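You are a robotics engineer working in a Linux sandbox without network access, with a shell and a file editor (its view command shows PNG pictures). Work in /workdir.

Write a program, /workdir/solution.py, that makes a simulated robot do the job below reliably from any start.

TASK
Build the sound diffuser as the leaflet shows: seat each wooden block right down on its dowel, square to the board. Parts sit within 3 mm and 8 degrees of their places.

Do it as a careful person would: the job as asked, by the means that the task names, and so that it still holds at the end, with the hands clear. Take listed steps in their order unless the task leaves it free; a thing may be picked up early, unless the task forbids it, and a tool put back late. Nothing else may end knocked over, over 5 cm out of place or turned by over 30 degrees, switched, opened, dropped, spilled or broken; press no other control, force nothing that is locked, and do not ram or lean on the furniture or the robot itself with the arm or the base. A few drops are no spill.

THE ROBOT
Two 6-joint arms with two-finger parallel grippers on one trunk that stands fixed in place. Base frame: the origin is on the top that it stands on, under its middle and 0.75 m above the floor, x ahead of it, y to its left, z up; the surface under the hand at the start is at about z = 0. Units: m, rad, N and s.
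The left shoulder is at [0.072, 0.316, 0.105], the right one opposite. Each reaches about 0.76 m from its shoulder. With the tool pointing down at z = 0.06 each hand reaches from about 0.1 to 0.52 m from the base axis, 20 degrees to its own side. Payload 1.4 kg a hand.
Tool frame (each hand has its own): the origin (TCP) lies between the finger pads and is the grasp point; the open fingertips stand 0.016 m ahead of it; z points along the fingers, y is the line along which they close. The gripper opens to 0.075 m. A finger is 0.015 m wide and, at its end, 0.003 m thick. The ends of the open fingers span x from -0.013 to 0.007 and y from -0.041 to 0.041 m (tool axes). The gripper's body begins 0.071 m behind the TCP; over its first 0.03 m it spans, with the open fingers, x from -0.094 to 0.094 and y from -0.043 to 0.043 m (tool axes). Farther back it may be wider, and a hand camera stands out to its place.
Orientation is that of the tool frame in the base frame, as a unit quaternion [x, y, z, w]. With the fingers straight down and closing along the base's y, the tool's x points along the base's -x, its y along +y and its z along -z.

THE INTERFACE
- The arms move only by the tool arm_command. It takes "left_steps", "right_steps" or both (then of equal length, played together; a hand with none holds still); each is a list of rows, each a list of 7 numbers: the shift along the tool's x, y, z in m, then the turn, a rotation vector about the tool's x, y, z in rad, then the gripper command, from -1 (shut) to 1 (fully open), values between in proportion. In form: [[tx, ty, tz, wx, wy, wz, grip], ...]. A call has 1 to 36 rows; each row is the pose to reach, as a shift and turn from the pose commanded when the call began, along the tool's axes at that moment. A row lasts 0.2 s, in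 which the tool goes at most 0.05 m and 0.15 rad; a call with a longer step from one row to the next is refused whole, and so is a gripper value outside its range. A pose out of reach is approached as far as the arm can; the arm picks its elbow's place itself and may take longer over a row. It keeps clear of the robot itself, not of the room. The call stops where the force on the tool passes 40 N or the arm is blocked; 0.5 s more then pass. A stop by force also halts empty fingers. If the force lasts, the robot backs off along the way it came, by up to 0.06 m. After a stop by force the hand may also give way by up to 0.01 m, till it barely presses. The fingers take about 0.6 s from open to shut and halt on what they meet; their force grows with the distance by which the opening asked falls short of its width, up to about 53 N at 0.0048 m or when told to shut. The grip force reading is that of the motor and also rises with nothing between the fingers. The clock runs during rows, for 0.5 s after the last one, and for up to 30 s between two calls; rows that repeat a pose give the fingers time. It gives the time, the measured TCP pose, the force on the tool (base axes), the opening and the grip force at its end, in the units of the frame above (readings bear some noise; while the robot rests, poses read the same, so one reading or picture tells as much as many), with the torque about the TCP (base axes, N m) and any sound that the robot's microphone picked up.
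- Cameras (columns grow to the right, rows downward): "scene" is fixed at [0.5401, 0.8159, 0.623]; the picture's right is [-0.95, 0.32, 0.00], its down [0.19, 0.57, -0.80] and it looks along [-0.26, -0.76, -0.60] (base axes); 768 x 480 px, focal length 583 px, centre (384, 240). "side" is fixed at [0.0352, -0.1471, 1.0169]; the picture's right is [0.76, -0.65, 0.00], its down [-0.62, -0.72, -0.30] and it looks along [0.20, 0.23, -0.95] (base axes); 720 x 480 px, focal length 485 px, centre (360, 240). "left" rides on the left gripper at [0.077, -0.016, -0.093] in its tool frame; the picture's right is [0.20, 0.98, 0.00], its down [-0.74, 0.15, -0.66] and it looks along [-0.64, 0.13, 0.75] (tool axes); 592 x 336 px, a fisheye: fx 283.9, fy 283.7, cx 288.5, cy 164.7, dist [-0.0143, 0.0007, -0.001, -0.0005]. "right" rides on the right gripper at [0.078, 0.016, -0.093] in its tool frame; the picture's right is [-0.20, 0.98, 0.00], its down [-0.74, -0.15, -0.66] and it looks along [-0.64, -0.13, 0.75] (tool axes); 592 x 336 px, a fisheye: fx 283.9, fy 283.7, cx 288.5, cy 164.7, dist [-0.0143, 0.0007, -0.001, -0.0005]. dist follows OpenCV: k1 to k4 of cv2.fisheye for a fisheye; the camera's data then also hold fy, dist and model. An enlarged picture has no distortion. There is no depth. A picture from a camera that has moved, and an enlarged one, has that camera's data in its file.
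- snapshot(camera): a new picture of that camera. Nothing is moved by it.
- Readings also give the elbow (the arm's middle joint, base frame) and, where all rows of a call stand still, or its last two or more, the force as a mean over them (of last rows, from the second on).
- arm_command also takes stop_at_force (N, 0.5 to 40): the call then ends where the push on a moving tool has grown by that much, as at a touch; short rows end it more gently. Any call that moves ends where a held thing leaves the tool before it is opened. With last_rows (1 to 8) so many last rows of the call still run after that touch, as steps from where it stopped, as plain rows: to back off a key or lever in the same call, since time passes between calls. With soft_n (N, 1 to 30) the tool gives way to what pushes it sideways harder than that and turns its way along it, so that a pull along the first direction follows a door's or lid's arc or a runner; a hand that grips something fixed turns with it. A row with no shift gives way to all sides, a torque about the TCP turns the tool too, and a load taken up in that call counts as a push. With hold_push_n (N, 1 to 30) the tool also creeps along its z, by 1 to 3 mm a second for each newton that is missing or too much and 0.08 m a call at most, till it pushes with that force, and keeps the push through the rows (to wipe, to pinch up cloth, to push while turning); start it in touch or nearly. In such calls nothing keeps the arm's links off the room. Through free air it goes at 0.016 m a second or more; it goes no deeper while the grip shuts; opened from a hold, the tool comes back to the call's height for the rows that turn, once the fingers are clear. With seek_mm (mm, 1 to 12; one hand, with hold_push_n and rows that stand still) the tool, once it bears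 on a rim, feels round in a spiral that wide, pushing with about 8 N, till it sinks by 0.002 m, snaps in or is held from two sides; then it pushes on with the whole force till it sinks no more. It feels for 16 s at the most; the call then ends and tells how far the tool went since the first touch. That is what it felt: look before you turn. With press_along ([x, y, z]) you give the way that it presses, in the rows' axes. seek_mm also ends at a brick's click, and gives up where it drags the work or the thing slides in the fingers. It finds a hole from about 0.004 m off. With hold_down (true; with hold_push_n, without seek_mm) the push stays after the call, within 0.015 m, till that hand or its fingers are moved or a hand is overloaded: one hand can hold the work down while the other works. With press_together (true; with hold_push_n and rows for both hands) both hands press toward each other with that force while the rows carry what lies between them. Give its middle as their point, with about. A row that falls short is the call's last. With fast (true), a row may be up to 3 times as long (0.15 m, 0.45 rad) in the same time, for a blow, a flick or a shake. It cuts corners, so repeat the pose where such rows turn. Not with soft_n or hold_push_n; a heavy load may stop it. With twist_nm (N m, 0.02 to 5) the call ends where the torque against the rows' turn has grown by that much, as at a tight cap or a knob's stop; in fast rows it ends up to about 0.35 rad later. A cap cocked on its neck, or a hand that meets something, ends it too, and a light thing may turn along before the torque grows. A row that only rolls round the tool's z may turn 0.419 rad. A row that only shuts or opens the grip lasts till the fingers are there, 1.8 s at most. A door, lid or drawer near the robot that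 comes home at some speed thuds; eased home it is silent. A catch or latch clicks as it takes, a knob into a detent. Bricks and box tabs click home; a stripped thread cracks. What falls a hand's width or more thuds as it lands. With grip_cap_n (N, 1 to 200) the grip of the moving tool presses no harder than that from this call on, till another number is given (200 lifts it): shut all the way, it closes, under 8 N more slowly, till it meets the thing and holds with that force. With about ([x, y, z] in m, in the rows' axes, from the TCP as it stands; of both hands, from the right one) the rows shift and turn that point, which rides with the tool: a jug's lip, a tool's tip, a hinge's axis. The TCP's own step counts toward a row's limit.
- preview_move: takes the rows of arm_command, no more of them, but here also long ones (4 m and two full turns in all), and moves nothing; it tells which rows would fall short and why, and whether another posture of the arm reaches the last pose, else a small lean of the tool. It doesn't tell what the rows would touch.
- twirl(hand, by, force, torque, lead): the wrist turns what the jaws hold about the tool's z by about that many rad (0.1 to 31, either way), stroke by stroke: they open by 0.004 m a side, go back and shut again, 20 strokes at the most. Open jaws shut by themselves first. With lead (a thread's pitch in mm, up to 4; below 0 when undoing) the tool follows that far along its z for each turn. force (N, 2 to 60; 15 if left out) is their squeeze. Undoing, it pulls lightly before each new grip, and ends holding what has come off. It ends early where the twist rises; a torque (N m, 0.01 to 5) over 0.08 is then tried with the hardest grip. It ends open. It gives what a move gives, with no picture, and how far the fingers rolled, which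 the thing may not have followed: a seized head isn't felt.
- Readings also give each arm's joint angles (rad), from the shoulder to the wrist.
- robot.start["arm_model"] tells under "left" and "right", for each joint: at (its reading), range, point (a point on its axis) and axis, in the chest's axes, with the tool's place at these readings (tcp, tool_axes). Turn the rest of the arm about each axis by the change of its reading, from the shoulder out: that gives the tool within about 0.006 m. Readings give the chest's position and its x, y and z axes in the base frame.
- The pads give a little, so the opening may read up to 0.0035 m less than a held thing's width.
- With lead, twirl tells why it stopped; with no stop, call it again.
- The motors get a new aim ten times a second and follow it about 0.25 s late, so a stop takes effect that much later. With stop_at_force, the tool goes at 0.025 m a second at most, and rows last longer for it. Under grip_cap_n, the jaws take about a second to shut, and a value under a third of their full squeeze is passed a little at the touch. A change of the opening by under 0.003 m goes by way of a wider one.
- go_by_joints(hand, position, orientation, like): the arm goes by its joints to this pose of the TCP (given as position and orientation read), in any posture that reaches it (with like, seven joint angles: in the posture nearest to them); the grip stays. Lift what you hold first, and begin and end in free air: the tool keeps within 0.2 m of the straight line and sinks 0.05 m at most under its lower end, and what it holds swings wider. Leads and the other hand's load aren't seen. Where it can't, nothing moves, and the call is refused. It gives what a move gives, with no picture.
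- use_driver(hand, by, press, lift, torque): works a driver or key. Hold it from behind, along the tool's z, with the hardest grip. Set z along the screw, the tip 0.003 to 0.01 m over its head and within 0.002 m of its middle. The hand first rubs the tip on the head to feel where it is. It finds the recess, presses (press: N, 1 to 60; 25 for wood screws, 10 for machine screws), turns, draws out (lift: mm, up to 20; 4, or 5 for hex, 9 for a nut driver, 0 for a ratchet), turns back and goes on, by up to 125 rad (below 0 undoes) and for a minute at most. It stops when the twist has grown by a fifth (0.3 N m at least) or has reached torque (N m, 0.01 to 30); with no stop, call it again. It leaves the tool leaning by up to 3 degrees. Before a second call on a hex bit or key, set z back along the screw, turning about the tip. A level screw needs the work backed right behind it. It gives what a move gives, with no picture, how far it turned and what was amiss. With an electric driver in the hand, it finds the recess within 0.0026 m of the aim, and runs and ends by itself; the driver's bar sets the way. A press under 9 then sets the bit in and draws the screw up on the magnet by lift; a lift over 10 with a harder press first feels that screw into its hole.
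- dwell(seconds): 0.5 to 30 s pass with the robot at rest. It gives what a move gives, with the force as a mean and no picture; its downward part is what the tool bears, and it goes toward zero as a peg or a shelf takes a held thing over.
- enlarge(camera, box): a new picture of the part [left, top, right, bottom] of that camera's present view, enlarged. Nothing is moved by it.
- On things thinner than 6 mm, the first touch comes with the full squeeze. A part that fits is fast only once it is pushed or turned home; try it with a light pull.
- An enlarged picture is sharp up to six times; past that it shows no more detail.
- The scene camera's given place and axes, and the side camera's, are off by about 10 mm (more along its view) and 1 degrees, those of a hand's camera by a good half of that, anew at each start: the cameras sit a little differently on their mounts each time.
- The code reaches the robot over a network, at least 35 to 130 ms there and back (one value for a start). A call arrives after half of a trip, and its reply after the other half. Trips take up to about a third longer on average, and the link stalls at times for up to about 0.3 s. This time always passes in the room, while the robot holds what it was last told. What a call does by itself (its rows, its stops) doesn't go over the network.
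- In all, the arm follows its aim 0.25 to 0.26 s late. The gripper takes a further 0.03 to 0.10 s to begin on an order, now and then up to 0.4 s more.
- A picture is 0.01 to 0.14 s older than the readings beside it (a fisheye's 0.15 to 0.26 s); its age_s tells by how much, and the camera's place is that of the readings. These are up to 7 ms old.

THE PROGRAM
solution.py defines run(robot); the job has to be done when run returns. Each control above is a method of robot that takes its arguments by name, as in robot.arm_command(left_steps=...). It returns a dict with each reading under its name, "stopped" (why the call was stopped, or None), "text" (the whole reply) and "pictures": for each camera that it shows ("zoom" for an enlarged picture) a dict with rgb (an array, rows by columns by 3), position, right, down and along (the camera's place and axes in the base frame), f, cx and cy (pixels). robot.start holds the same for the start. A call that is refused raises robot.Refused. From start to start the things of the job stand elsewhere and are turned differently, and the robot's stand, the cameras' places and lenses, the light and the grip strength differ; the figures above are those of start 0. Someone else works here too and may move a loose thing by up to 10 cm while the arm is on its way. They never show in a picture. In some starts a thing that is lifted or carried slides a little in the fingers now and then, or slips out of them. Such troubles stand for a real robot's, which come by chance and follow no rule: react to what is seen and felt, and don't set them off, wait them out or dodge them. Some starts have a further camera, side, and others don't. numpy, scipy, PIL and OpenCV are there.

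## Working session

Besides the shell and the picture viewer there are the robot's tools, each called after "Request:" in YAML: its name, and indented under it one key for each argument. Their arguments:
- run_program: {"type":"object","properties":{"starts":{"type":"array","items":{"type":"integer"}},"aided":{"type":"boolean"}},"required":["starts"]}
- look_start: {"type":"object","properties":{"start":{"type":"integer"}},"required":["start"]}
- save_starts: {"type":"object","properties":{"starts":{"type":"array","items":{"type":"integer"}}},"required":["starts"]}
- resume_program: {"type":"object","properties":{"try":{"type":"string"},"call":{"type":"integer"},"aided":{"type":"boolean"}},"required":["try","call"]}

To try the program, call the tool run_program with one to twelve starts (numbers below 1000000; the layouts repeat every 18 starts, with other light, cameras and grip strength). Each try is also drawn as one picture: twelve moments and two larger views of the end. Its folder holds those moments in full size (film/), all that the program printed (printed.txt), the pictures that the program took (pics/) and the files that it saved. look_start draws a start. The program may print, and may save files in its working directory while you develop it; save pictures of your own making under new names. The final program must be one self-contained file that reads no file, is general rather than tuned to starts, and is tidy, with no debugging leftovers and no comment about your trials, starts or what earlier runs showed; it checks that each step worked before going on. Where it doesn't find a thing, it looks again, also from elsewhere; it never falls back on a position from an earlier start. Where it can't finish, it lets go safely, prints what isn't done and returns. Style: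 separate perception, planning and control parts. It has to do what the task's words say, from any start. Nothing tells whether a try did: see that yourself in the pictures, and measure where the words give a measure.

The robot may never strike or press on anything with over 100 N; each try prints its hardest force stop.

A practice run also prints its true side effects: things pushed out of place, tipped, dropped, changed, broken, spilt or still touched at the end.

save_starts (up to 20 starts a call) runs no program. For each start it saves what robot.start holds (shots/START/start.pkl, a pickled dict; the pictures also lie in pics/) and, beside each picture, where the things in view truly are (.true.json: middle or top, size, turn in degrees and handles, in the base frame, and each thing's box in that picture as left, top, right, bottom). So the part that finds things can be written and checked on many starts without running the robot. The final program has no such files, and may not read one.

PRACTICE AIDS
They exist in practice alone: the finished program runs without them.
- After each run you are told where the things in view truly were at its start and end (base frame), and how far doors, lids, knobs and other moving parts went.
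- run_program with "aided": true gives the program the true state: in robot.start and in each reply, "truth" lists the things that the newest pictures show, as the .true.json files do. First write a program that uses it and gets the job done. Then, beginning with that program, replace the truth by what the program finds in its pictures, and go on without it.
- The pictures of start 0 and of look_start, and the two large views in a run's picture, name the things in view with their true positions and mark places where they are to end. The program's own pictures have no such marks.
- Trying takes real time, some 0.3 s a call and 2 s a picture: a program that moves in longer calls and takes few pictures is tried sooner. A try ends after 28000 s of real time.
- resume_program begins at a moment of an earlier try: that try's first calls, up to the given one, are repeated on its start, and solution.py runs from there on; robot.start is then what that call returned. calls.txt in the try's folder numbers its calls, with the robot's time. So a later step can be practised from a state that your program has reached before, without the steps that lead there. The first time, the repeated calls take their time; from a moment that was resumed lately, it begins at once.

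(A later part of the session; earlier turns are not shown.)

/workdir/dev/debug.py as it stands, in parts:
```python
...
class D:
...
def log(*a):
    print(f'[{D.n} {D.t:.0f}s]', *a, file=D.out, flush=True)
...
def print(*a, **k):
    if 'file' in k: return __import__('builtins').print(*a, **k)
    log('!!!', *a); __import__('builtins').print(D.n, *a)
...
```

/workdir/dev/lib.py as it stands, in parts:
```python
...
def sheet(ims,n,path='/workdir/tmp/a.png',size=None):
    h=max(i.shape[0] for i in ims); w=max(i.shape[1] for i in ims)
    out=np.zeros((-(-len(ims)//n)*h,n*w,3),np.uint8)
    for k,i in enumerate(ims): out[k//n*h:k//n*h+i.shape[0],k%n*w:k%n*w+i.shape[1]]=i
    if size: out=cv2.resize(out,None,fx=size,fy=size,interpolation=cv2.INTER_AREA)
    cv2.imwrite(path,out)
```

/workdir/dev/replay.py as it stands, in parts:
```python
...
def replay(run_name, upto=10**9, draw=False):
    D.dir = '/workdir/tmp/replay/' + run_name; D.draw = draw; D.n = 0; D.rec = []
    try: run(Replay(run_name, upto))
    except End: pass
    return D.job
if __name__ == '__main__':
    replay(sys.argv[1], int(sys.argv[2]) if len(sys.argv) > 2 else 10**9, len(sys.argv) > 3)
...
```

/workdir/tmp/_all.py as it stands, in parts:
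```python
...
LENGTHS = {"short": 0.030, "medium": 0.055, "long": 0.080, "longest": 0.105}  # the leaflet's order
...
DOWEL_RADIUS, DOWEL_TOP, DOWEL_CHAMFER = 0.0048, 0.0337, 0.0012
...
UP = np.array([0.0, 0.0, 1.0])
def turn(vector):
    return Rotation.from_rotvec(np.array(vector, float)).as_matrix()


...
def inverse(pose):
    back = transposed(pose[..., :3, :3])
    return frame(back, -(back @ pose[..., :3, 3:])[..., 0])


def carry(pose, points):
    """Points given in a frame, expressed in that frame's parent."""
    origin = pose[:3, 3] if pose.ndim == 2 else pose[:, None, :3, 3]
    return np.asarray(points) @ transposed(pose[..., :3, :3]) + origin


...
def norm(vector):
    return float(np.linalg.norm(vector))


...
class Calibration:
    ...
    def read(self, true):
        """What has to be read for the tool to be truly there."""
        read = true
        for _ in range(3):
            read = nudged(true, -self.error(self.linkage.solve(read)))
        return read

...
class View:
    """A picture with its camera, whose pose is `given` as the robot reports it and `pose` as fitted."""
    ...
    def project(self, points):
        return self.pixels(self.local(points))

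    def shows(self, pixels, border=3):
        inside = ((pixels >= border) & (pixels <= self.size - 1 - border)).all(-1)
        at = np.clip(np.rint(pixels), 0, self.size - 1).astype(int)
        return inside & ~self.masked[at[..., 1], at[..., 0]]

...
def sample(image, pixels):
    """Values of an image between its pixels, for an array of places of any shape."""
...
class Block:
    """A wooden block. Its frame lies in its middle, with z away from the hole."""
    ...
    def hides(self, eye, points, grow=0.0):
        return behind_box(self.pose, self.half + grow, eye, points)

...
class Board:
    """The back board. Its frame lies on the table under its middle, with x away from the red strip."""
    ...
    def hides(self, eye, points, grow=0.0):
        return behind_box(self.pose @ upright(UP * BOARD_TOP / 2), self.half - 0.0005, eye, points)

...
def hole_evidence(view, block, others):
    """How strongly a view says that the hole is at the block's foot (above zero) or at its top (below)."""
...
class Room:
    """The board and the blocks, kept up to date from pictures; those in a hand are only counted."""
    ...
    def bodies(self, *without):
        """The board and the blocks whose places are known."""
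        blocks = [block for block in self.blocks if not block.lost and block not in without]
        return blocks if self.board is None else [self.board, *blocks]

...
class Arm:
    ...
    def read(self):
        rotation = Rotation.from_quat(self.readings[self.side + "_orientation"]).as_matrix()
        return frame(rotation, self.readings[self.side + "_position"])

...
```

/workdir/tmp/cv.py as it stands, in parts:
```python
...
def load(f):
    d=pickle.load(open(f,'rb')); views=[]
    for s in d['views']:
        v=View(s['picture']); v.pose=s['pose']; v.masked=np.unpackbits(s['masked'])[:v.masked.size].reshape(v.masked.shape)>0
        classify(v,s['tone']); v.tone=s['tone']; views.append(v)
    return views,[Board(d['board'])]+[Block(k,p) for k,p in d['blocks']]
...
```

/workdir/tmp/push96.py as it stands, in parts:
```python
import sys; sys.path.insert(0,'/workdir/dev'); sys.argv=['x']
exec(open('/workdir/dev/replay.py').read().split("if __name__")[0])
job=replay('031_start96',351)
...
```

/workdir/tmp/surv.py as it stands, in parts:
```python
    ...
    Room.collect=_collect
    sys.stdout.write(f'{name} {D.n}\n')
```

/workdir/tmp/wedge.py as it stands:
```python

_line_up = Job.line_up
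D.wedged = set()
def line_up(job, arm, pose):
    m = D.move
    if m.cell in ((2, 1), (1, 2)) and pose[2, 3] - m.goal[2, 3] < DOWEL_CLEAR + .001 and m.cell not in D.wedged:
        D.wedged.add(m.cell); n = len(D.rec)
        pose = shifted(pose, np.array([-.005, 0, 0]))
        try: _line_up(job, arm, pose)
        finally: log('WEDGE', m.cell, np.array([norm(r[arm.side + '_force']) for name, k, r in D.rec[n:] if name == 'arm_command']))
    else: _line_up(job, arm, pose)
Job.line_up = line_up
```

```bash
cd /workdir && awk '/PUSH/{f=1} f' runs/032_start96/log.txt | grep -v "look . ok\|load None\|END" | cut -c1-250 | head -70
```

```text
[351 608s] === PUSH left longest [486.6 230.8  27.3] [  4.7 -57.1   4.6] tool [486.7 111.7  57.2] [0.27, -0.12, -0.96] by [-0.1 96.   0. ] strain 7.8
[351 608s] !!! PUSH longest
[361 658s]    truth longest wooden block [489. 207.  27.] yaw -176.0 tilt 90
[363 661s]    truth longest wooden block [478. 245.  20.] yaw 95.0 tilt 90
[382 686s] find_strayed longest 6 views 12s (array([479.5, 250.7,  20. ]), [-0.09, 1.0, 0.0], 'rests', True, [np.float64(0.48), np.float64(0.63), np.float64(0.64), np.float64(0.69), np.float64(0.6), -0.0], [0.0, 0.0, 0.0, 0.0, 0.0, 0.0])
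[382 686s] === TAKE left longest [484.1 198.4  20. ] [-5.  57.1 22.6] tilt 82 FALLEN z [-0.09, 1.0, 0.0] goal z [0.0, 1.0, 0.0] to [260. 290.] strain 7.1 heading -90
[395 725s]    truth longest wooden block [259. 285.  47.] yaw 36.0 tilt 90
[402 734s] === TAKE left longest [260.2 238.1  20. ] [ 0.2 57.3 -6.4] tilt 52 FALLEN z [0.0, 1.0, -0.0] goal z [0.0, 0.0, 1.0] to [160.  50.] strain 0.0 heading -120
[415 761s]    truth longest wooden block [248. 201.  72.] yaw -20.0 tilt 99
[416 765s]    truth longest wooden block [188.  95.  85.] yaw -90.0 tilt 157
[424 778s] === TAKE left longest [412.8 357.6   0. ] [ 0.   0.  -1.5] tilt 26  to (0, 2) strain 0.1 heading 0
[437 798s] --- seat [array([ 12. , -12. ,  35.7]), array([ 4. , -4. , 20.7]), array([ 0. ,  0. , 20.7])]
[439 801s]    truth longest wooden block [404. 147. 203.] yaw -112.0 tilt 11
[440 804s]    truth longest wooden block [442.  46. 106.] yaw -90.0 tilt 1
[449 816s] --- SEATED longest@(0, 2) [ 0.1 -0.3 -0.1] [ 0.1 -0.1 -0.2]
[449 816s] === TAKE right longest [453.3 -88.5   0. ] [  0.    0.  -10.4] tilt 26  to (1, 3) strain 0.5 heading 90
[463 840s] --- seat [array([ 12. , -12. ,  35.7]), array([ 4. , -4. , 20.7]), array([ 0. ,  0. , 20.7])]
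[475 858s] --- SEATED longest@(1, 3) [ 0.3 -0.2 -0.3] [0.  0.2 0.7]
[475 858s] === TAKE left longest [157.4  47.2   0. ] [ -0.   -0.  -29.7] tilt 18  to (2, 1) strain 0.0 heading 0
[482 878s]    way up longest 0.28 FLIPPED
[482 878s] === TAKE left longest [157.9  47.3 105. ] [  0.    0.  -29.6] tilt 127 FALLEN z [0.0, 0.0, -1.0] goal z [-0.5, -0.87, 0.0] to [160.  50.] strain 2.0 heading -120
[496 909s]    truth longest wooden block [85. 66. 20.] yaw 35.0 tilt 90
[496 909s]    cmd l 18 [-69.4  76.1  15.  -16.2   4.9 105.4] {} F [-0.2  0.9  0. ] w 0.0 stopped in row 18 (left hand): the held thing left the tool; the commanded pose is now the measured one heard: thud
[496 909s] !!! the longest block left the left hand
[515 938s] find_strayed longest 6 views 9s (array([85.6, 69.7, 20. ]), [0.42, 0.91, -0.0], 'rests', True, [np.float64(0.28), np.float64(0.59), np.float64(0.69), np.float64(0.36), np.float64(0.68), np.float64(0.2)], [0.0, 0.0, 0.0, 0.0, 0.0, 0.0])
[515 938s] === TAKE left longest [63.5 22.1 20. ] [24.3 51.9 -4.3] tilt 45 FALLEN z [0.42, 0.91, -0.0] goal z [0.0, 0.0, 1.0] to [160.  90.] strain 1.2 heading 60
[519 963s]    way up longest 0.74 FLIPPED
[519 963s] === TAKE left longest [107.2 116.6  20. ] [-24.3 -51.9 -28.8] tilt 105 FALLEN z [-0.42, -0.91, 0.0] goal z [-0.0, -1.0, 0.0] to [160.  30.] strain 2.5 heading -90
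[524 973s]    way up longest 0.38 FLIPPED
[525 975s] === TAKE left longest [63.5 22.1 20. ] [ 24.3  51.9 -37.6] tilt 45 FALLEN z [0.42, 0.91, -0.0] goal z [0.0, 0.0, 1.0] to [160.  30.] strain 1.2 heading 60
[528 983s]    way up longest 0.36 FLIPPED
[528 983s] === TAKE left longest [107.  116.6  20. ] [-24.1 -52.  -28.6] tilt 105 FALLEN z [-0.42, -0.91, 0.0] goal z [-0.0, -1.0, 0.0] to [160.  30.] strain 2.5 heading -90
[531 991s]    way up longest 0.17 FLIPPED
[531 991s] === TAKE left longest [63.4 22.1 20. ] [ 24.3  51.9 -34.9] tilt 45 FALLEN z [0.42, 0.91, -0.0] goal z [0.0, 0.0, 1.0] to [160.  30.] strain 1.2 heading 60
[534 999s]    way up longest 0.58 FLIPPED
[534 999s] === TAKE left longest [107.  116.7  20. ] [-24.2 -51.9 -28.7] tilt 105 FALLEN z [-0.42, -0.91, 0.0] goal z [-0.0, -1.0, 0.0] to [160.  30.] strain 2.5 heading -90
[539 1009s]    way up longest 0.55 FLIPPED
[540 1011s] === TAKE left longest [63.5 21.9 20. ] [24.2 51.9 43.8] tilt 45 FALLEN z [0.42, 0.91, -0.0] goal z [0.0, 0.0, 1.0] to [160.  30.] strain 1.2 heading 60
[543 1019s]    way up longest 0.19 FLIPPED
[543 1019s] === TAKE left longest [107.1 116.6  20. ] [-24.1 -52.  -14.3] tilt 105 FALLEN z [-0.42, -0.91, 0.0] goal z [-0.0, -1.0, 0.0] to [160.  30.] strain 2.5 heading -90
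[546 1027s]    way up longest 0.33 FLIPPED
[546 1027s] === TAKE left longest [63.4 22.1 20. ] [24.2 51.9 25.7] tilt 45 FALLEN z [0.42, 0.91, -0.0] goal z [0.0, 0.0, 1.0] to [160.  30.] strain 1.2 heading 60
[549 1036s]    way up longest 0.41 FLIPPED
[549 1036s] === TAKE left longest [107.  116.8  20. ] [-24.2 -51.9  10.6] tilt 105 FALLEN z [-0.42, -0.91, 0.0] goal z [-0.0, -1.0, 0.0] to [160.  30.] strain 2.5 heading -90
[552 1044s]    way up longest 0.11 FLIPPED
[552 1044s] === TAKE left longest [63.5 22.  20. ] [24.2 51.9 18.1] tilt 45 FALLEN z [0.42, 0.91, -0.0] goal z [0.0, 0.0, 1.0] to [160.  30.] strain 1.2 heading 60
[555 1052s]    way up longest 0.63 FLIPPED
[555 1052s] === TAKE left longest [107.1 116.7  20. ] [-24.1 -52.    8.4] tilt 105 FALLEN z [-0.42, -0.91, 0.0] goal z [-0.0, -1.0, 0.0] to [160.  30.] strain 2.5 heading -90
[560 1062s]    way up longest 0.49 FLIPPED
[561 1064s] === TAKE left longest [63.5 22.1 20. ] [24.3 51.9 34.9] tilt 45 FALLEN z [0.42, 0.91, 0.0] goal z [0.0, 0.0, 1.0] to [160.  30.] strain 1.2 heading 60
[564 1072s]    way up longest 0.25 FLIPPED
[564 1072s] === TAKE left longest [107.  116.7  20. ] [-24.1 -52.  -37.3] tilt 105 FALLEN z [-0.42, -0.91, 0.0] goal z [-0.0, -1.0, 0.0] to [160.  30.] strain 2.5 heading -90
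[567 1080s]    way up longest 0.28 FLIPPED
[567 1080s] === TAKE left longest [63.4 22.2 20. ] [ 24.2  51.9 -23.2] tilt 45 FALLEN z [0.42, 0.91, -0.0] goal z [0.0, 0.0, 1.0] to [160.  30.] strain 1.2 heading 60
[570 1089s]    way up longest 0.46 FLIPPED
[570 1089s] === TAKE left longest [107.  116.7  20. ] [-24.1 -52.  -43.2] tilt 105 FALLEN z [-0.42, -0.91, 0.0] goal z [-0.0, -1.0, 0.0] to [160.  30.] strain 2.5 heading -90
[573 1096s]    way up longest 0.06 FLIPPED
[573 1096s] === TAKE left longest [63.3 22.2 20. ] [24.2 51.9 12.9] tilt 45 FALLEN z [0.42, 0.91, -0.0] goal z [0.0, 0.0, 1.0] to [160.  30.] strain 1.2 heading 60
[576 1105s]    way up longest 0.68 FLIPPED
[576 1105s] === TAKE left longest [107.  116.9  20. ] [-24.2 -51.9  -1.8] tilt 105 FALLEN z [-0.42, -0.91, 0.0] goal z [-0.0, -1.0, 0.0] to [160.  30.] strain 2.5 heading -90
[581 1115s]    way up longest 0.45 FLIPPED
[582 1117s] === TAKE left longest [63.4 22.  20. ] [ 24.2  51.9 -16. ] tilt 45 FALLEN z [0.42, 0.91, -0.0] goal z [0.0, 0.0, 1.0] to [160.  30.] strain 1.2 heading 60
[585 1125s]    way up longest 0.30 FLIPPED
[585 1125s] === TAKE left longest [107.1 117.1  20. ] [-24.2 -51.9  10.7] tilt 105 FALLEN z [-0.42, -0.91, 0.0] goal z [-0.0, -1.0, 0.0] to [160.  30.] strain 2.6 heading -90
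[588 1132s]    way up longest 0.23 FLIPPED
[588 1132s] === TAKE left longest [63.3 22.2 20. ] [24.2 51.9 19.1] tilt 45 FALLEN z [0.42, 0.91, -0.0] goal z [0.0, 0.0, 1.0] to [160.  30.] strain 1.2 heading 60
[591 1141s]    way up longest 0.51 FLIPPED
[591 1141s] === TAKE left longest [107.  116.7  20. ] [-24.2 -51.9  24.3] tilt 105 FALLEN z [-0.42, -0.91, 0.0] goal z [-0.0, -1.0, 0.0] to [160.  30.] strain 2.5 heading -90
[594 1148s]    way up longest 0.02 FLIPPED
[594 1148s] === TAKE left longest [63.4 22.1 20. ] [24.3 51.9  0. ] tilt 45 FALLEN z [0.42, 0.91, -0.0] goal z [0.0, 0.0, 1.0] to [160.  30.] strain 1.2 heading 60
```

View /workdir/runs/032_start96/film.png

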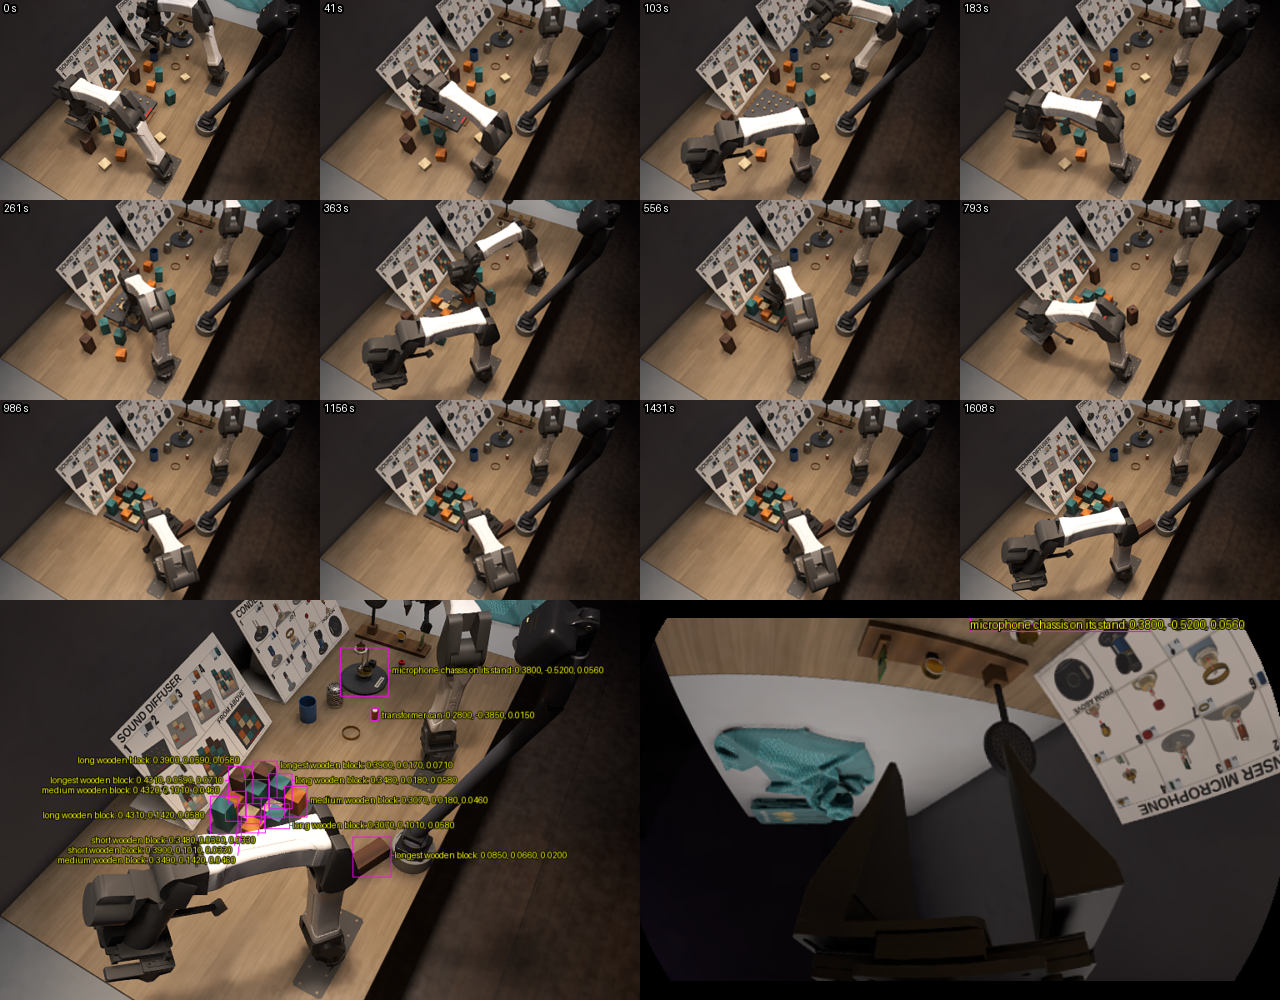

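```bash
cd /workdir && sed -n '/^def hole_evidence/,$p' parts/30_finding.py && awk '/\[475 /{f=1} f' runs/032_start96/log.txt | head -40 | cut -c1-170 && ls runs/032_start96/dbg | sed -n 1,200p | tr '\n' ' ' | cut -c1-900
```

```text
def hole_evidence(view, block, others):
    """How strongly a view says that the hole is at the block's foot (above zero) or at its top (below)."""
    eye = carry(inverse(block.pose), view.eye)
    end = np.sign(eye[2])
    size = view.f * 2 * DOWEL_RADIUS * (abs(eye[2]) - block.half[2]) / norm(eye) ** 2
    ways = np.linspace(0, 2 * np.pi, 12, endpoint=False)
    ring = np.column_stack([np.cos(ways), np.sin(ways), 0 * ways])
    points = carry(block.pose, np.vstack([0.0025 * ring, 0.009 * ring]) + end * block.half * UP)
    pixels = view.project(points)
    if size < 5 or not view.shows(pixels).all() or any(body.hides(view.eye, points).any() for body in others):
        return 0.0
    inner, outer = np.log(sample(view.smooth, pixels).mean(1) + 5).reshape(2, -1)
    return -end * np.clip((np.percentile(outer - inner, 25) - 0.15) / 0.12, -1, 1) * min(size / 12, 1)


def find_slide(view, block, pinch, others):
    """Where a held block is now if it has slid between the pads, as it does mostly downward; else None."""
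    down = unit(np.cross(pinch[:3, 1], np.cross(-UP, pinch[:3, 1])))
    edges = Edges(view, [block], others, spacing=8)
    points, _, normals = edges.seen()
    across = np.abs(edges.placed()[1] @ pinch[:3, 1]) > 0.7  # only such edges tell much about a slide
    weights = np.where(across, 1.0, 0.5)
    for other in others:
        weights *= ~other.hides(view.eye, points + 0.012 * down)
    if weights[across].sum() < 5:
        return None
    slides = np.array(list(itertools.product(np.arange(-8, 9) * 0.0007, np.arange(-5, 24) * 0.0007,
                                             np.radians(np.arange(-12, 13) * 0.8))))
    twists = slides @ block_diag([np.cross(down, pinch[:3, 1]), down], pinch[:3, 1])
    moves = nudged(pinch, twists) @ inverse(pinch)
    pixels = view.project(carry(moves, points))
    logs = np.log(view.smooth + 12)
    change = np.linalg.norm(sample(logs, pixels + 1.6 * normals) - sample(logs, pixels - 1.6 * normals), axis=2)
    wooden = sample(np.maximum(view.colours[block.kind], view.colours["dark"]), pixels - 2.5 * normals) / 255
    contrast = np.where(view.shows(pixels), np.tanh(change / 0.35) * (0.3 + 0.7 * wooden) + 0.5 * (wooden - 1), 0.5)
    unusual = np.abs(slides[:, 0]) / 0.05 + np.maximum(-slides[:, 1], 0) / 0.05 + np.abs(slides[:, 2]) / 1.2
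    scores = contrast @ weights / weights.sum() - unusual
    still = (np.abs(slides) < [0.001, 0.001, 0.02]).all(1)
    return moves[scores.argmax()] @ block.pose if scores.max() > scores[still].max() + 0.04 else None


def fit_held(view, block, pinch, spread, others):
    """Fit a held block, given its doubt in the frame of the pinch. Gives the share of its edges that show."""
    to_block = lever(block.pose[:3, 3] - pinch[:3, 3]) @ block_diag(pinch[:3, :3], pinch[:3, :3])
    edges = fit(view, [block], {block: to_block @ spread @ to_block.T}, others, (4, 2.5), bevel_play=0.0014)
    count, share = edges.support()
    return share if count > 15 else 0.0


class Fingers:
    """The outline of the two fingers as their hand's camera sees them, in the tool frame."""

    # x, y beyond half the opening, z
    OUTER = np.array([[0.0057, 0.0029, 0.0153], [0.0057, 0.0074, -0.0112], [0.0057, 0.0188, -0.0392]])
    INNER = np.array([[-0.0043, -0.0001, 0.0143], [-0.0333, 0.0008, -0.0192]])
    END = np.array([[0.0046, 0.0005, 0.0157], [0.0046, 0.0025, 0.0157]])
    ROOT = np.array([[0.0057, 0.033, -0.072], [0.0057, 0.002, -0.072], [-0.09, 0.033, -0.072], [-0.09, 0.002, -0.072]])

    def __init__(self, opening):
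        self.opening, self.pose = opening, np.eye(4)

    def on_side(self, points, side):
        return (points + [0, self.opening / 2, 0]) * [1, side, 1]

    def outline(self, eye, pixel):
        lines = ((self.OUTER[:2], 7), (self.OUTER[1:], 7), (self.INNER, 9), (self.END, 3))
        parts = []
        for side, (ends, count) in itertools.product((1, -1), lines):
            start, end = self.on_side(ends, side)
            parts += [[start + (end - start) * (k + 0.5) / count, unit(end - start), np.zeros(3)] for k in range(count)]
        return np.array(parts).transpose(1, 0, 2)

    def hides(self, eye, points, grow=0.0):
        return np.zeros(len(points), bool)

    def mask_in(self, view, mount, margin):
        """Leave the gripper out of its own camera's picture."""
        pieces = [self.on_side(np.vstack(rows), side) for side in (1, -1)
                  for rows in ((self.OUTER[:2], self.INNER, self.END), (self.OUTER[1:], self.INNER[1:], self.ROOT))]
        pieces.append(np.array(list(itertools.product((0.02, -0.1), (-0.06, 0.06), (-0.071, -0.16)))))
        view.mask([carry(inverse(mount), piece) for piece in pieces], margin * view.f / 0.11)


def find_mount(pictures, mount, opening):
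    """The hand camera's true place in the tool frame, from pictures of the same part of its view; or None.

    The fingers are the only dark thing that stays put, so the brightest of the pictures shows them best.
    """
    view = View({**pictures[0], "rgb": np.max([picture["rgb"] for picture in pictures], axis=0)})
    view.pose = mount
    fingers = Fingers(opening)
    points, tangents, _ = fingers.outline(None, None)
    pixels = view.project(points)
    inward = np.vstack([finger.mean(0) - finger for finger in np.split(pixels, 2)])
    normals = unit(view.project(points + 1e-4 * tangents) - pixels)[:, ::-1] * [1, -1]
    normals *= np.sign((normals * inward).sum(1))[:, None] * 0.0012 * view.f / 0.11
    steps = np.arange(-0.018, 0.0181, 0.0015)
    shifts = np.array(list(itertools.product(steps, repeat=3)))
    pixels = view.project(points + shifts[:, None])
    brightness = np.log(view.smooth.mean(2) + 10)
    contrast = np.clip(sample(brightness, pixels - normals) - sample(brightness, pixels + normals), -0.6, 0.6)
    fingers.pose = upright(shifts[contrast.mean(1).argmax()])
    edges = fit(view, [fingers], {fingers: doubt(0.005, 0.01)}, reaches=(4, 2.5))
    return shifted(mount, -fingers.pose[:3, 3]) if edges.support()[1] > 0.75 else None
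[475 858s] look r ok moved [-1.   0.7  0.2  0.1 -0.   0.1]  
[475 858s] --- SEATED longest@(1, 3) [ 0.3 -0.2 -0.3] [0.  0.2 0.7]
[475 858s] === TAKE left longest [157.4  47.2   0. ] [ -0.   -0.  -29.7] tilt 18  to (2, 1) strain 0.0 heading 0
[482 878s]    way up longest 0.28 FLIPPED
[482 878s] look l ok moved [ 0.5  0.3  0.2 -0.  -0.   0.1]  
[482 878s] === TAKE left longest [157.9  47.3 105. ] [  0.    0.  -29.6] tilt 127 FALLEN z [0.0, 0.0, -1.0] goal z [-0.5, -0.87, 0.0] to [160.  50.] strain 2.0 heading -1
[486 891s] look l ok moved [-0.2 -1.2 -0.3  0.1 -0.2 -0.2]  
[488 894s] look l ok moved [ 0.1  0.4 -0.2  0.   0.   0.1]  
[490 896s] look l ok moved [-0.   0.3 -0.1  0.   0.1  0. ]  
[492 898s]    load None 52 1.00 change [ 0.2 -0.2  0.1  0.2 -0.   0.1] vs plan [-0.2 -0.2  0.3 -0.3 -0.3  0.4]
[492 898s] look l ok moved [-0.1  0.   0.   0.   0.  -0. ] longest [157.6  47.4 105.1] [  0.2  -0.1 -29.4] 
[496 909s]    truth longest wooden block [85. 66. 20.] yaw 35.0 tilt 90
[496 909s]    cmd l 18 [-69.4  76.1  15.  -16.2   4.9 105.4] {} F [-0.2  0.9  0. ] w 0.0 stopped in row 18 (left hand): the held thing left the tool; the commanded pose i
[496 909s] !!! the longest block left the left hand
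[500 911s] look l ok moved [-0.1 -0.2  0.1 -0.1  0.1  0. ]  lost:['longest']
[504 923s] look l ok moved [-0.1  0.1  0.2  0.   0.  -0.1]  lost:['longest']
[507 926s] look l ok moved [-0.3  0.   1.2 -0.1 -0.4  0. ]  lost:['longest']
[510 930s] look l ok moved [ 0.5  0.5 -0.9  0.   0.3  0.2]  lost:['longest']
[515 938s] find_strayed longest 6 views 9s (array([85.6, 69.7, 20. ]), [0.42, 0.91, -0.0], 'rests', True, [np.float64(0.28), np.float64(0.59), np.float64(0.69), np.float6
[515 938s] === TAKE left longest [63.5 22.1 20. ] [24.3 51.9 -4.3] tilt 45 FALLEN z [0.42, 0.91, -0.0] goal z [0.0, 0.0, 1.0] to [160.  90.] strain 1.2 heading 60
[519 963s]    way up longest 0.74 FLIPPED
[519 963s] look l ok moved [-1.  -0.2  0.2  0.1  0.  -0.1]  
[519 963s] === TAKE left longest [107.2 116.6  20. ] [-24.3 -51.9 -28.8] tilt 105 FALLEN z [-0.42, -0.91, 0.0] goal z [-0.0, -1.0, 0.0] to [160.  30.] strain 2.5 heading 
[522 971s] look l ok moved [ 0.8  0.1 -0.4  0.   0.   0.1]  
[524 973s]    way up longest 0.38 FLIPPED
[524 973s] look l ok moved [ 0.2  0.  -0.  -0.  -0.   0.1]  
[525 975s] === TAKE left longest [63.5 22.1 20. ] [ 24.3  51.9 -37.6] tilt 45 FALLEN z [0.42, 0.91, -0.0] goal z [0.0, 0.0, 1.0] to [160.  30.] strain 1.2 heading 60
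[528 983s]    way up longest 0.36 FLIPPED
[528 983s] look l ok moved [-1.3 -0.3  0.4 -0.  -0.1 -0.2]  
[528 983s] === TAKE left longest [107.  116.6  20. ] [-24.1 -52.  -28.6] tilt 105 FALLEN z [-0.42, -0.91, 0.0] goal z [-0.0, -1.0, 0.0] to [160.  30.] strain 2.5 heading 
[531 991s]    way up longest 0.17 FLIPPED
[531 991s] look l ok moved [ 1.   0.3 -0.3 -0.  -0.   0.2]  
[531 991s] === TAKE left longest [63.4 22.1 20. ] [ 24.3  51.9 -34.9] tilt 45 FALLEN z [0.42, 0.91, -0.0] goal z [0.0, 0.0, 1.0] to [160.  30.] strain 1.2 heading 60
[534 999s]    way up longest 0.58 FLIPPED
[534 999s] look l ok moved [-1.2 -0.2  0.4 -0.   0.  -0.2]  
[534 999s] === TAKE left longest [107.  116.7  20. ] [-24.2 -51.9 -28.7] tilt 105 FALLEN z [-0.42, -0.91, 0.0] goal z [-0.0, -1.0, 0.0] to [160.  30.] strain 2.5 heading 
[537 1007s] look l ok moved [ 1.4  0.3 -0.4  0.   0.   0.2]  
[539 1009s]    way up longest 0.55 FLIPPED
[539 1009s] look l ok moved [-0.  0.  0.  0. -0.  0.]  
[540 1011s] === TAKE left longest [63.5 21.9 20. ] [24.2 51.9 43.8] tilt 45 FALLEN z [0.42, 0.91, -0.0] goal z [0.0, 0.0, 1.0] to [160.  30.] strain 1.2 heading 60
355.jpg 358.jpg 360.jpg 362.jpg 364.jpg 369.jpg 372.jpg 375.jpg 378.jpg 386.jpg 388.jpg 390.jpg 392.jpg 396.jpg 402.jpg 406.jpg 408.jpg 410.jpg 412.jpg 418.jpg 424.jpg 428.jpg 430.jpg 432.jpg 436.jpg 441.jpg 444.jpg 449.jpg 456.jpg 458.jpg 460.jpg 462.jpg 467.jpg 470.jpg 475.jpg 482.jpg 486.jpg 488.jpg 490.jpg 492.jpg 500.jpg 504.jpg 507.jpg 510.jpg 519.jpg 522.jpg 524.jpg 528.jpg 531.jpg 534.jpg 537.jpg 539.jpg 543.jpg 546.jpg 549.jpg 552.jpg 555.jpg 558.jpg 560.jpg 564.jpg 567.jpg 570.jpg 573.jpg 576.jpg 579.jpg 581.jpg 585.jpg 588.jpg 591.jpg 594.jpg 597.jpg 600.jpg 602.jpg 606.jpg 609.jpg 612.jpg 615.jpg 617.jpg 621.jpg 624.jpg 627.jpg 630.jpg 633.jpg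 636.jpg 638.jpg 642.jpg 645.jpg 648.jpg 651.jpg 654.jpg 657.jpg 659.jpg 663.jpg 666.jpg 669.jpg 672.jpg 675.jpg 678.jpg 680.jpg 684.jpg 687.jpg 690.jpg 693.jpg 695.jpg 699.jpg 702.jpg 705.jpg 708.jpg 711.jpg 714.jpg 716.jpg 720.jpg 723.
```

```bash
cd /workdir && cat > tmp/holes.py <<'EOF'
import sys; sys.path.insert(0,'/workdir/dev')
from lib import *
start,rec=pickle.load(open('/workdir/runs/032_start96/rec.pkl','rb'))
ims=[]
for n in (482,519,522,524,528,531):
    r=rec[n-1][2]; im=r['pictures']['left']['rgb']
    im=(255*(im[...,::-1]/255)**.55).astype(np.uint8); cv2.putText(im,str(n),(5,20),0,.7,(0,255,255),2); ims.append(im)
sheet(ims,2)
EOF
python3 tmp/holes.py
```

```text
(no output)
```

View /workdir/tmp/a.png

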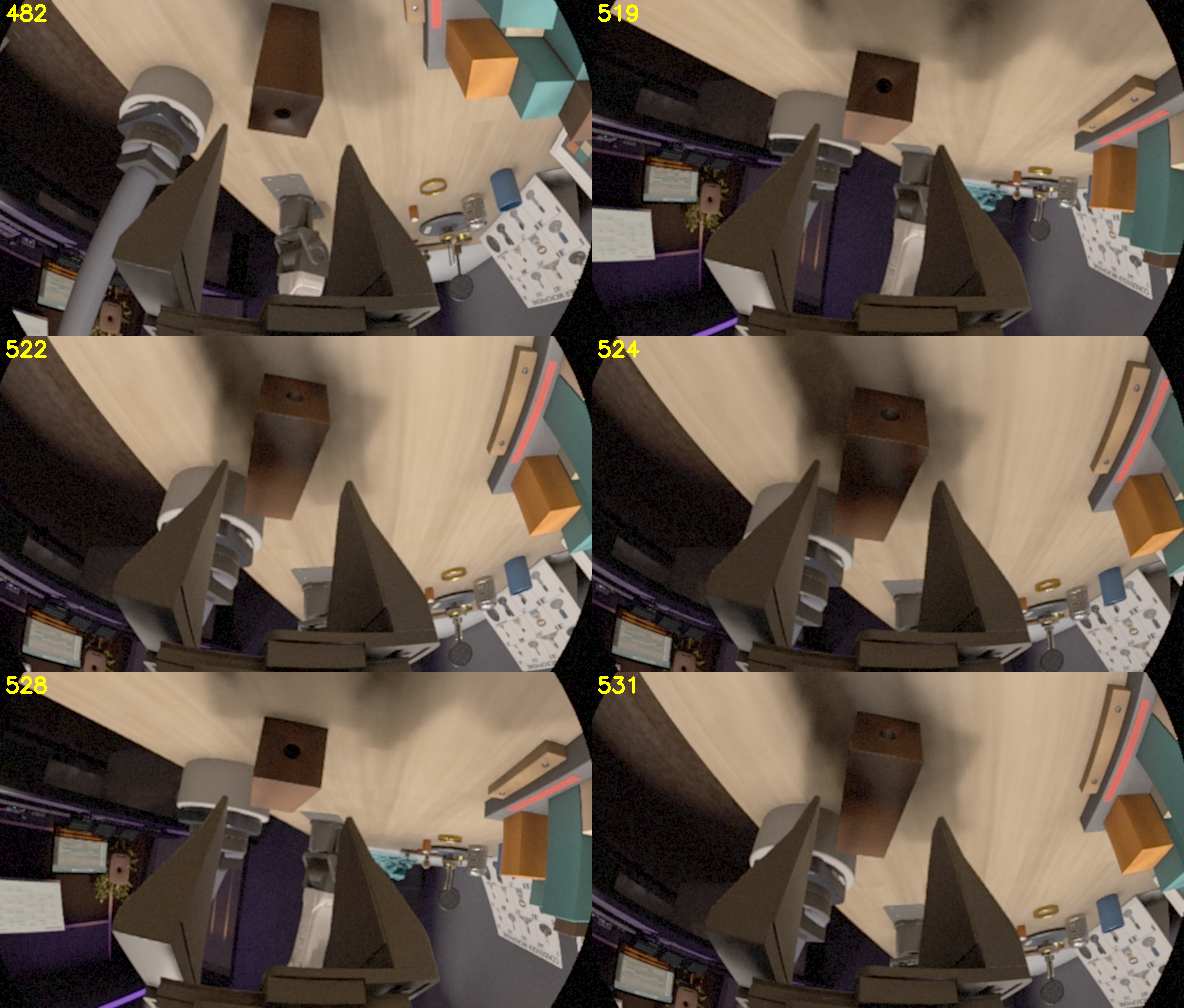

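```bash
cd /workdir && ls runs/*/fallen*.pkl | wc -l && cat > tmp/ends.py <<'EOF'
import sys; sys.path.insert(0,'/workdir/dev')
from lib import *
out=[]
def patch(view,block):
    eye=carry(inverse(block.pose),view.eye); end=np.sign(eye[2])
    c=end*block.half*UP; to=eye-c; cos=abs(to[2])/norm(to)
    size=view.f*2*DOWEL_RADIUS*(abs(eye[2])-block.half[2])/norm(eye)**2
    if size<3: return None
    a=np.arctan2(to[1],to[0]); g=np.linspace(-.012,.012,49)
    pts=np.stack(np.meshgrid(g,g,[0.],indexing='ij'),-1).reshape(-1,3)@turn(UP*a).T+c
    px=view.project(carry(block.pose,pts))
    if not view.shows(px).all(): return None
    return dict(kind=block.kind,cos=cos,size=size,img=sample(view.smooth,px).reshape(49,49,3),old=-end*hole_evidence(view,block,[])),carry(block.pose,pts)
if __name__=='__main__':
  for f in sorted(glob.glob('/workdir/runs/*/fallen*.pkl')):
    try: d=pickle.load(open(f,'rb'))
    except Exception as e: continue
    if d.get('found') is None: continue
    b=Block(d['kind'],d['found']); known=[Board(d['board'])]+[Block(k,p) for k,p in d['blocks']]
    for v in d['views']:
        view=View(v['picture']); view.pose=v['pose']; view.masked=np.unpackbits(v['masked'])[:view.masked.size].reshape(view.masked.shape).astype(bool)
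        r=patch(view,b)
        if r and not any(k.hides(view.eye,r[1][::37]).any() for k in known): r[0]['src']=f[14:]; out.append(r[0])
  pickle.dump(out,open('/workdir/tmp/ends1.pkl','wb')); print(len(out))
EOF
python3 tmp/ends.py &
cat > tmp/ends2.py <<'EOF'
import sys; sys.path.insert(0,'/workdir/dev'); name=sys.argv[1]; upto=int(sys.argv[2]); sys.argv=['x']
exec(open('/workdir/dev/replay.py').read().split("if __name__")[0])
exec(open('/workdir/tmp/ends.py').read().split("if __name__")[0].split("from lib import *")[1])
_review=Room.review
def review(room,view):
    _review(room,view)
    for b in room.blocks:
        if b.lost: continue
        r=patch(view,b)
        if r and not any(k.hides(view.eye,r[1][::37]).any() for k in room.bodies(b)):
            r[0].update(src=f'{name} {D.n}',fallen=bool(np.isfinite(b.way_up))); out.append(r[0])
Room.review=review
replay(name,upto)
pickle.dump(out,open(f'/workdir/tmp/ends_{name}.pkl','wb')); sys.stdout.write(f'{D.n} {len(out)}\n')
EOF
EXTRA=tmp/wedge.py python3 tmp/ends2.py 032_start96 560 | tail -1; wait
```

```text
311
325
560 337
```

```bash
cd /workdir && cat > tmp/ends3.py <<'EOF'
import sys; sys.path.insert(0,'/workdir/dev')
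from lib import *
E=[e for e in pickle.load(open('/workdir/tmp/ends1.pkl','rb')) if e['size']>=5]+[e for e in pickle.load(open('/workdir/tmp/ends_032_start96.pkl','rb')) if e['fallen'] and e['size']>=5]
E.sort(key=lambda e:(list(LENGTHS).index(e['kind']),e['cos']))
pickle.dump(E,open('/workdir/tmp/ends_all.pkl','wb'))
ims=[]
for i,e in enumerate(E):
    im=e['img'][...,::-1]; im=(im/np.percentile(im.max(2),90)*190).clip(0,255).astype(np.uint8)
    im=cv2.resize(im,(60,60)); im=np.vstack([im,np.zeros((22,60,3),np.uint8)]); im=np.hstack([im,np.zeros((82,3,3),np.uint8)])
    cv2.putText(im,f"{i} {e['cos']:.2f}".replace('0.','.'),(0,69),0,.33,(255,255,255),1); cv2.putText(im,f"{e['size']:.0f} {e['old']:+.1f}",(0,80),0,.33,(0,255,0) if e['old']>0 else (0,180,255),1); ims.append(im)
print(len(E)); sheet(ims,21)
EOF
python3 tmp/ends3.py
```

```text
264
```

View /workdir/tmp/a.png

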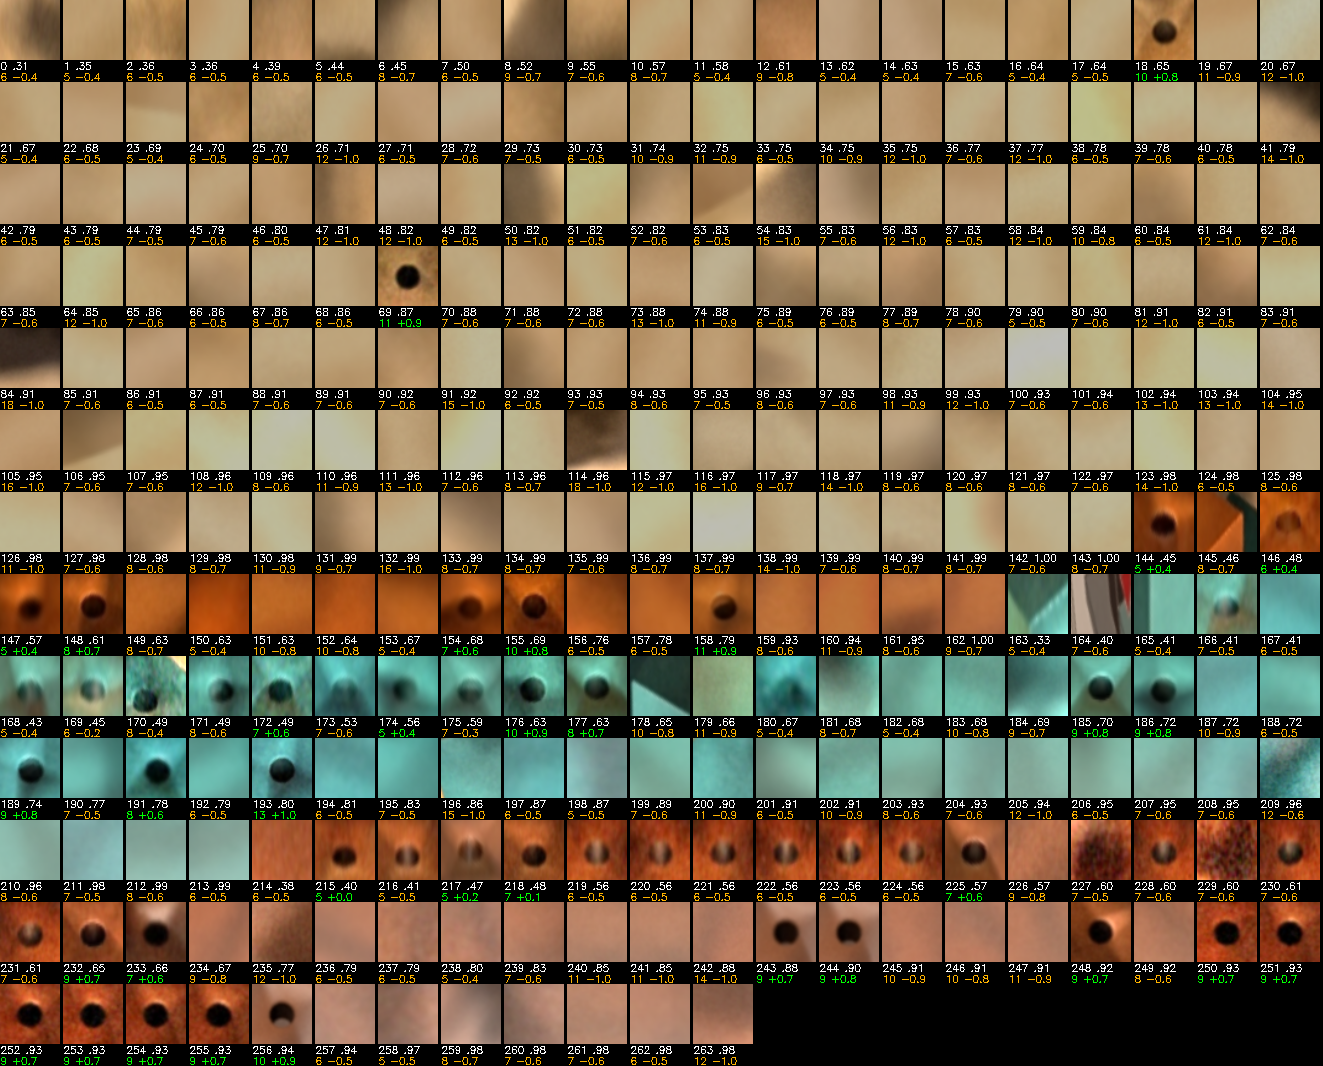

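```bash
cd /workdir && cat > tmp/ends4.py <<'EOF'
import sys; sys.path.insert(0,'/workdir/dev')
from lib import *
E=pickle.load(open('/workdir/tmp/ends_all.pkl','rb'))
pos={18,69,144,146,147,148,154,155,158,166,*range(168,178),180,185,186,189,191,193,*range(215,226),228,*range(230,234),243,244,248,*range(250,257)}
for i,e in enumerate(E): e['hole']=i in pos; e['i']=i
E+=[dict(e,hole=False,i=-1) for e in pickle.load(open('/workdir/tmp/ends_032_start96.pkl','rb')) if not e['fallen'] and e['size']>=5]
def at(e,p): return np.log(sample(e['img'],(np.array(p)[:,::-1]+.012)/.0005).mean(1)+5)
ways=np.linspace(0,2*np.pi,12,endpoint=False); ring=np.column_stack([np.cos(ways),np.sin(ways)])
for name,f in dict(old=lambda e:np.percentile(at(e,.009*ring)-at(e,.0025*ring),25),
    flank=lambda e:(at(e,.008*ring[[3,9]])-at(e,.0035*ring[[3,9]])).min(),
    r35=lambda e:np.percentile(at(e,.008*ring)-at(e,.0035*ring),25),
    r35m=lambda e:np.percentile(at(e,.008*ring)-at(e,.0035*ring),40),
    pair=lambda e:np.minimum(*(at(e,.008*ring)-at(e,.0035*ring)).reshape(2,6)).max(),
    pair2=lambda e:np.sort(np.minimum(*(at(e,.008*ring)-at(e,.0035*ring)).reshape(2,6)))[-2]).items():
    v=np.array([f(e) for e in E]); h=np.array([e['hole'] for e in E]); c=np.array([e['cos'] for e in E])
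    print(name,'pos low',np.sort(v[h])[:16].round(2),'\n   steep pos low',np.sort(v[h&(c>.62)])[:4].round(2),'neg high',np.sort(v[~h])[::-1][:8].round(2),[E[k]['i'] for k in np.flatnonzero(~h)[np.argsort(-v[~h])[:5]]],h.sum(),(~h).sum())
EOF
python3 tmp/ends4.py
```

```text
old pos low [-0.18 -0.18 -0.16 -0.15 -0.14 -0.12 -0.11 -0.1  -0.09 -0.08 -0.07 -0.01  0.01  0.02  0.04  0.06] 
   steep pos low [0.06 0.4  0.45 0.46] neg high [0.19 0.12 0.08 0.08 0.07 0.07 0.06 0.04] [-1, -1, -1, -1, -1] 52 447
flank pos low [0.04 0.05 0.08 0.08 0.08 0.1  0.1  0.1  0.18 0.2  0.21 0.21 0.22 0.25 0.26 0.26] 
   steep pos low [0.1  0.26 0.42 0.42] neg high [0.21 0.17 0.14 0.07 0.07 0.07 0.07 0.07] [-1, -1, -1, -1, -1] 52 447
r35 pos low [-0.15 -0.11 -0.11 -0.1  -0.08 -0.07 -0.05 -0.04 -0.04 -0.03 -0.02 -0.01  0.    0.01  0.04  0.04] 
   steep pos low [0.07 0.19 0.28 0.3 ] neg high [0.13 0.12 0.09 0.08 0.06 0.04 0.03 0.02] [-1, -1, -1, 209, 0] 52 447
r35m pos low [-0.08 -0.03 -0.01 -0.    0.02  0.03  0.05  0.06  0.07  0.08  0.09  0.11  0.12  0.12  0.14  0.16] 
   steep pos low [0.12 0.43 0.46 0.52] neg high [0.17 0.16 0.12 0.1  0.1  0.1  0.08 0.07] [-1, -1, -1, 209, -1] 52 447
pair pos low [0.05 0.08 0.1  0.1  0.1  0.12 0.13 0.18 0.2  0.21 0.22 0.24 0.25 0.26 0.29 0.3 ] 
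   steep pos low [0.12 0.5  0.52 0.55] neg high [0.33 0.27 0.26 0.24 0.21 0.15 0.14 0.13] [-1, -1, 209, -1, -1] 52 447
pair2 pos low [-0.11 -0.04 -0.    0.01  0.01  0.03  0.04  0.05  0.05  0.06  0.08  0.1   0.1   0.1   0.11  0.12] 
   steep pos low [0.12 0.34 0.46 0.49] neg high [0.24 0.16 0.15 0.11 0.1  0.09 0.08 0.07] [-1, -1, -1, -1, -1] 52 447
```

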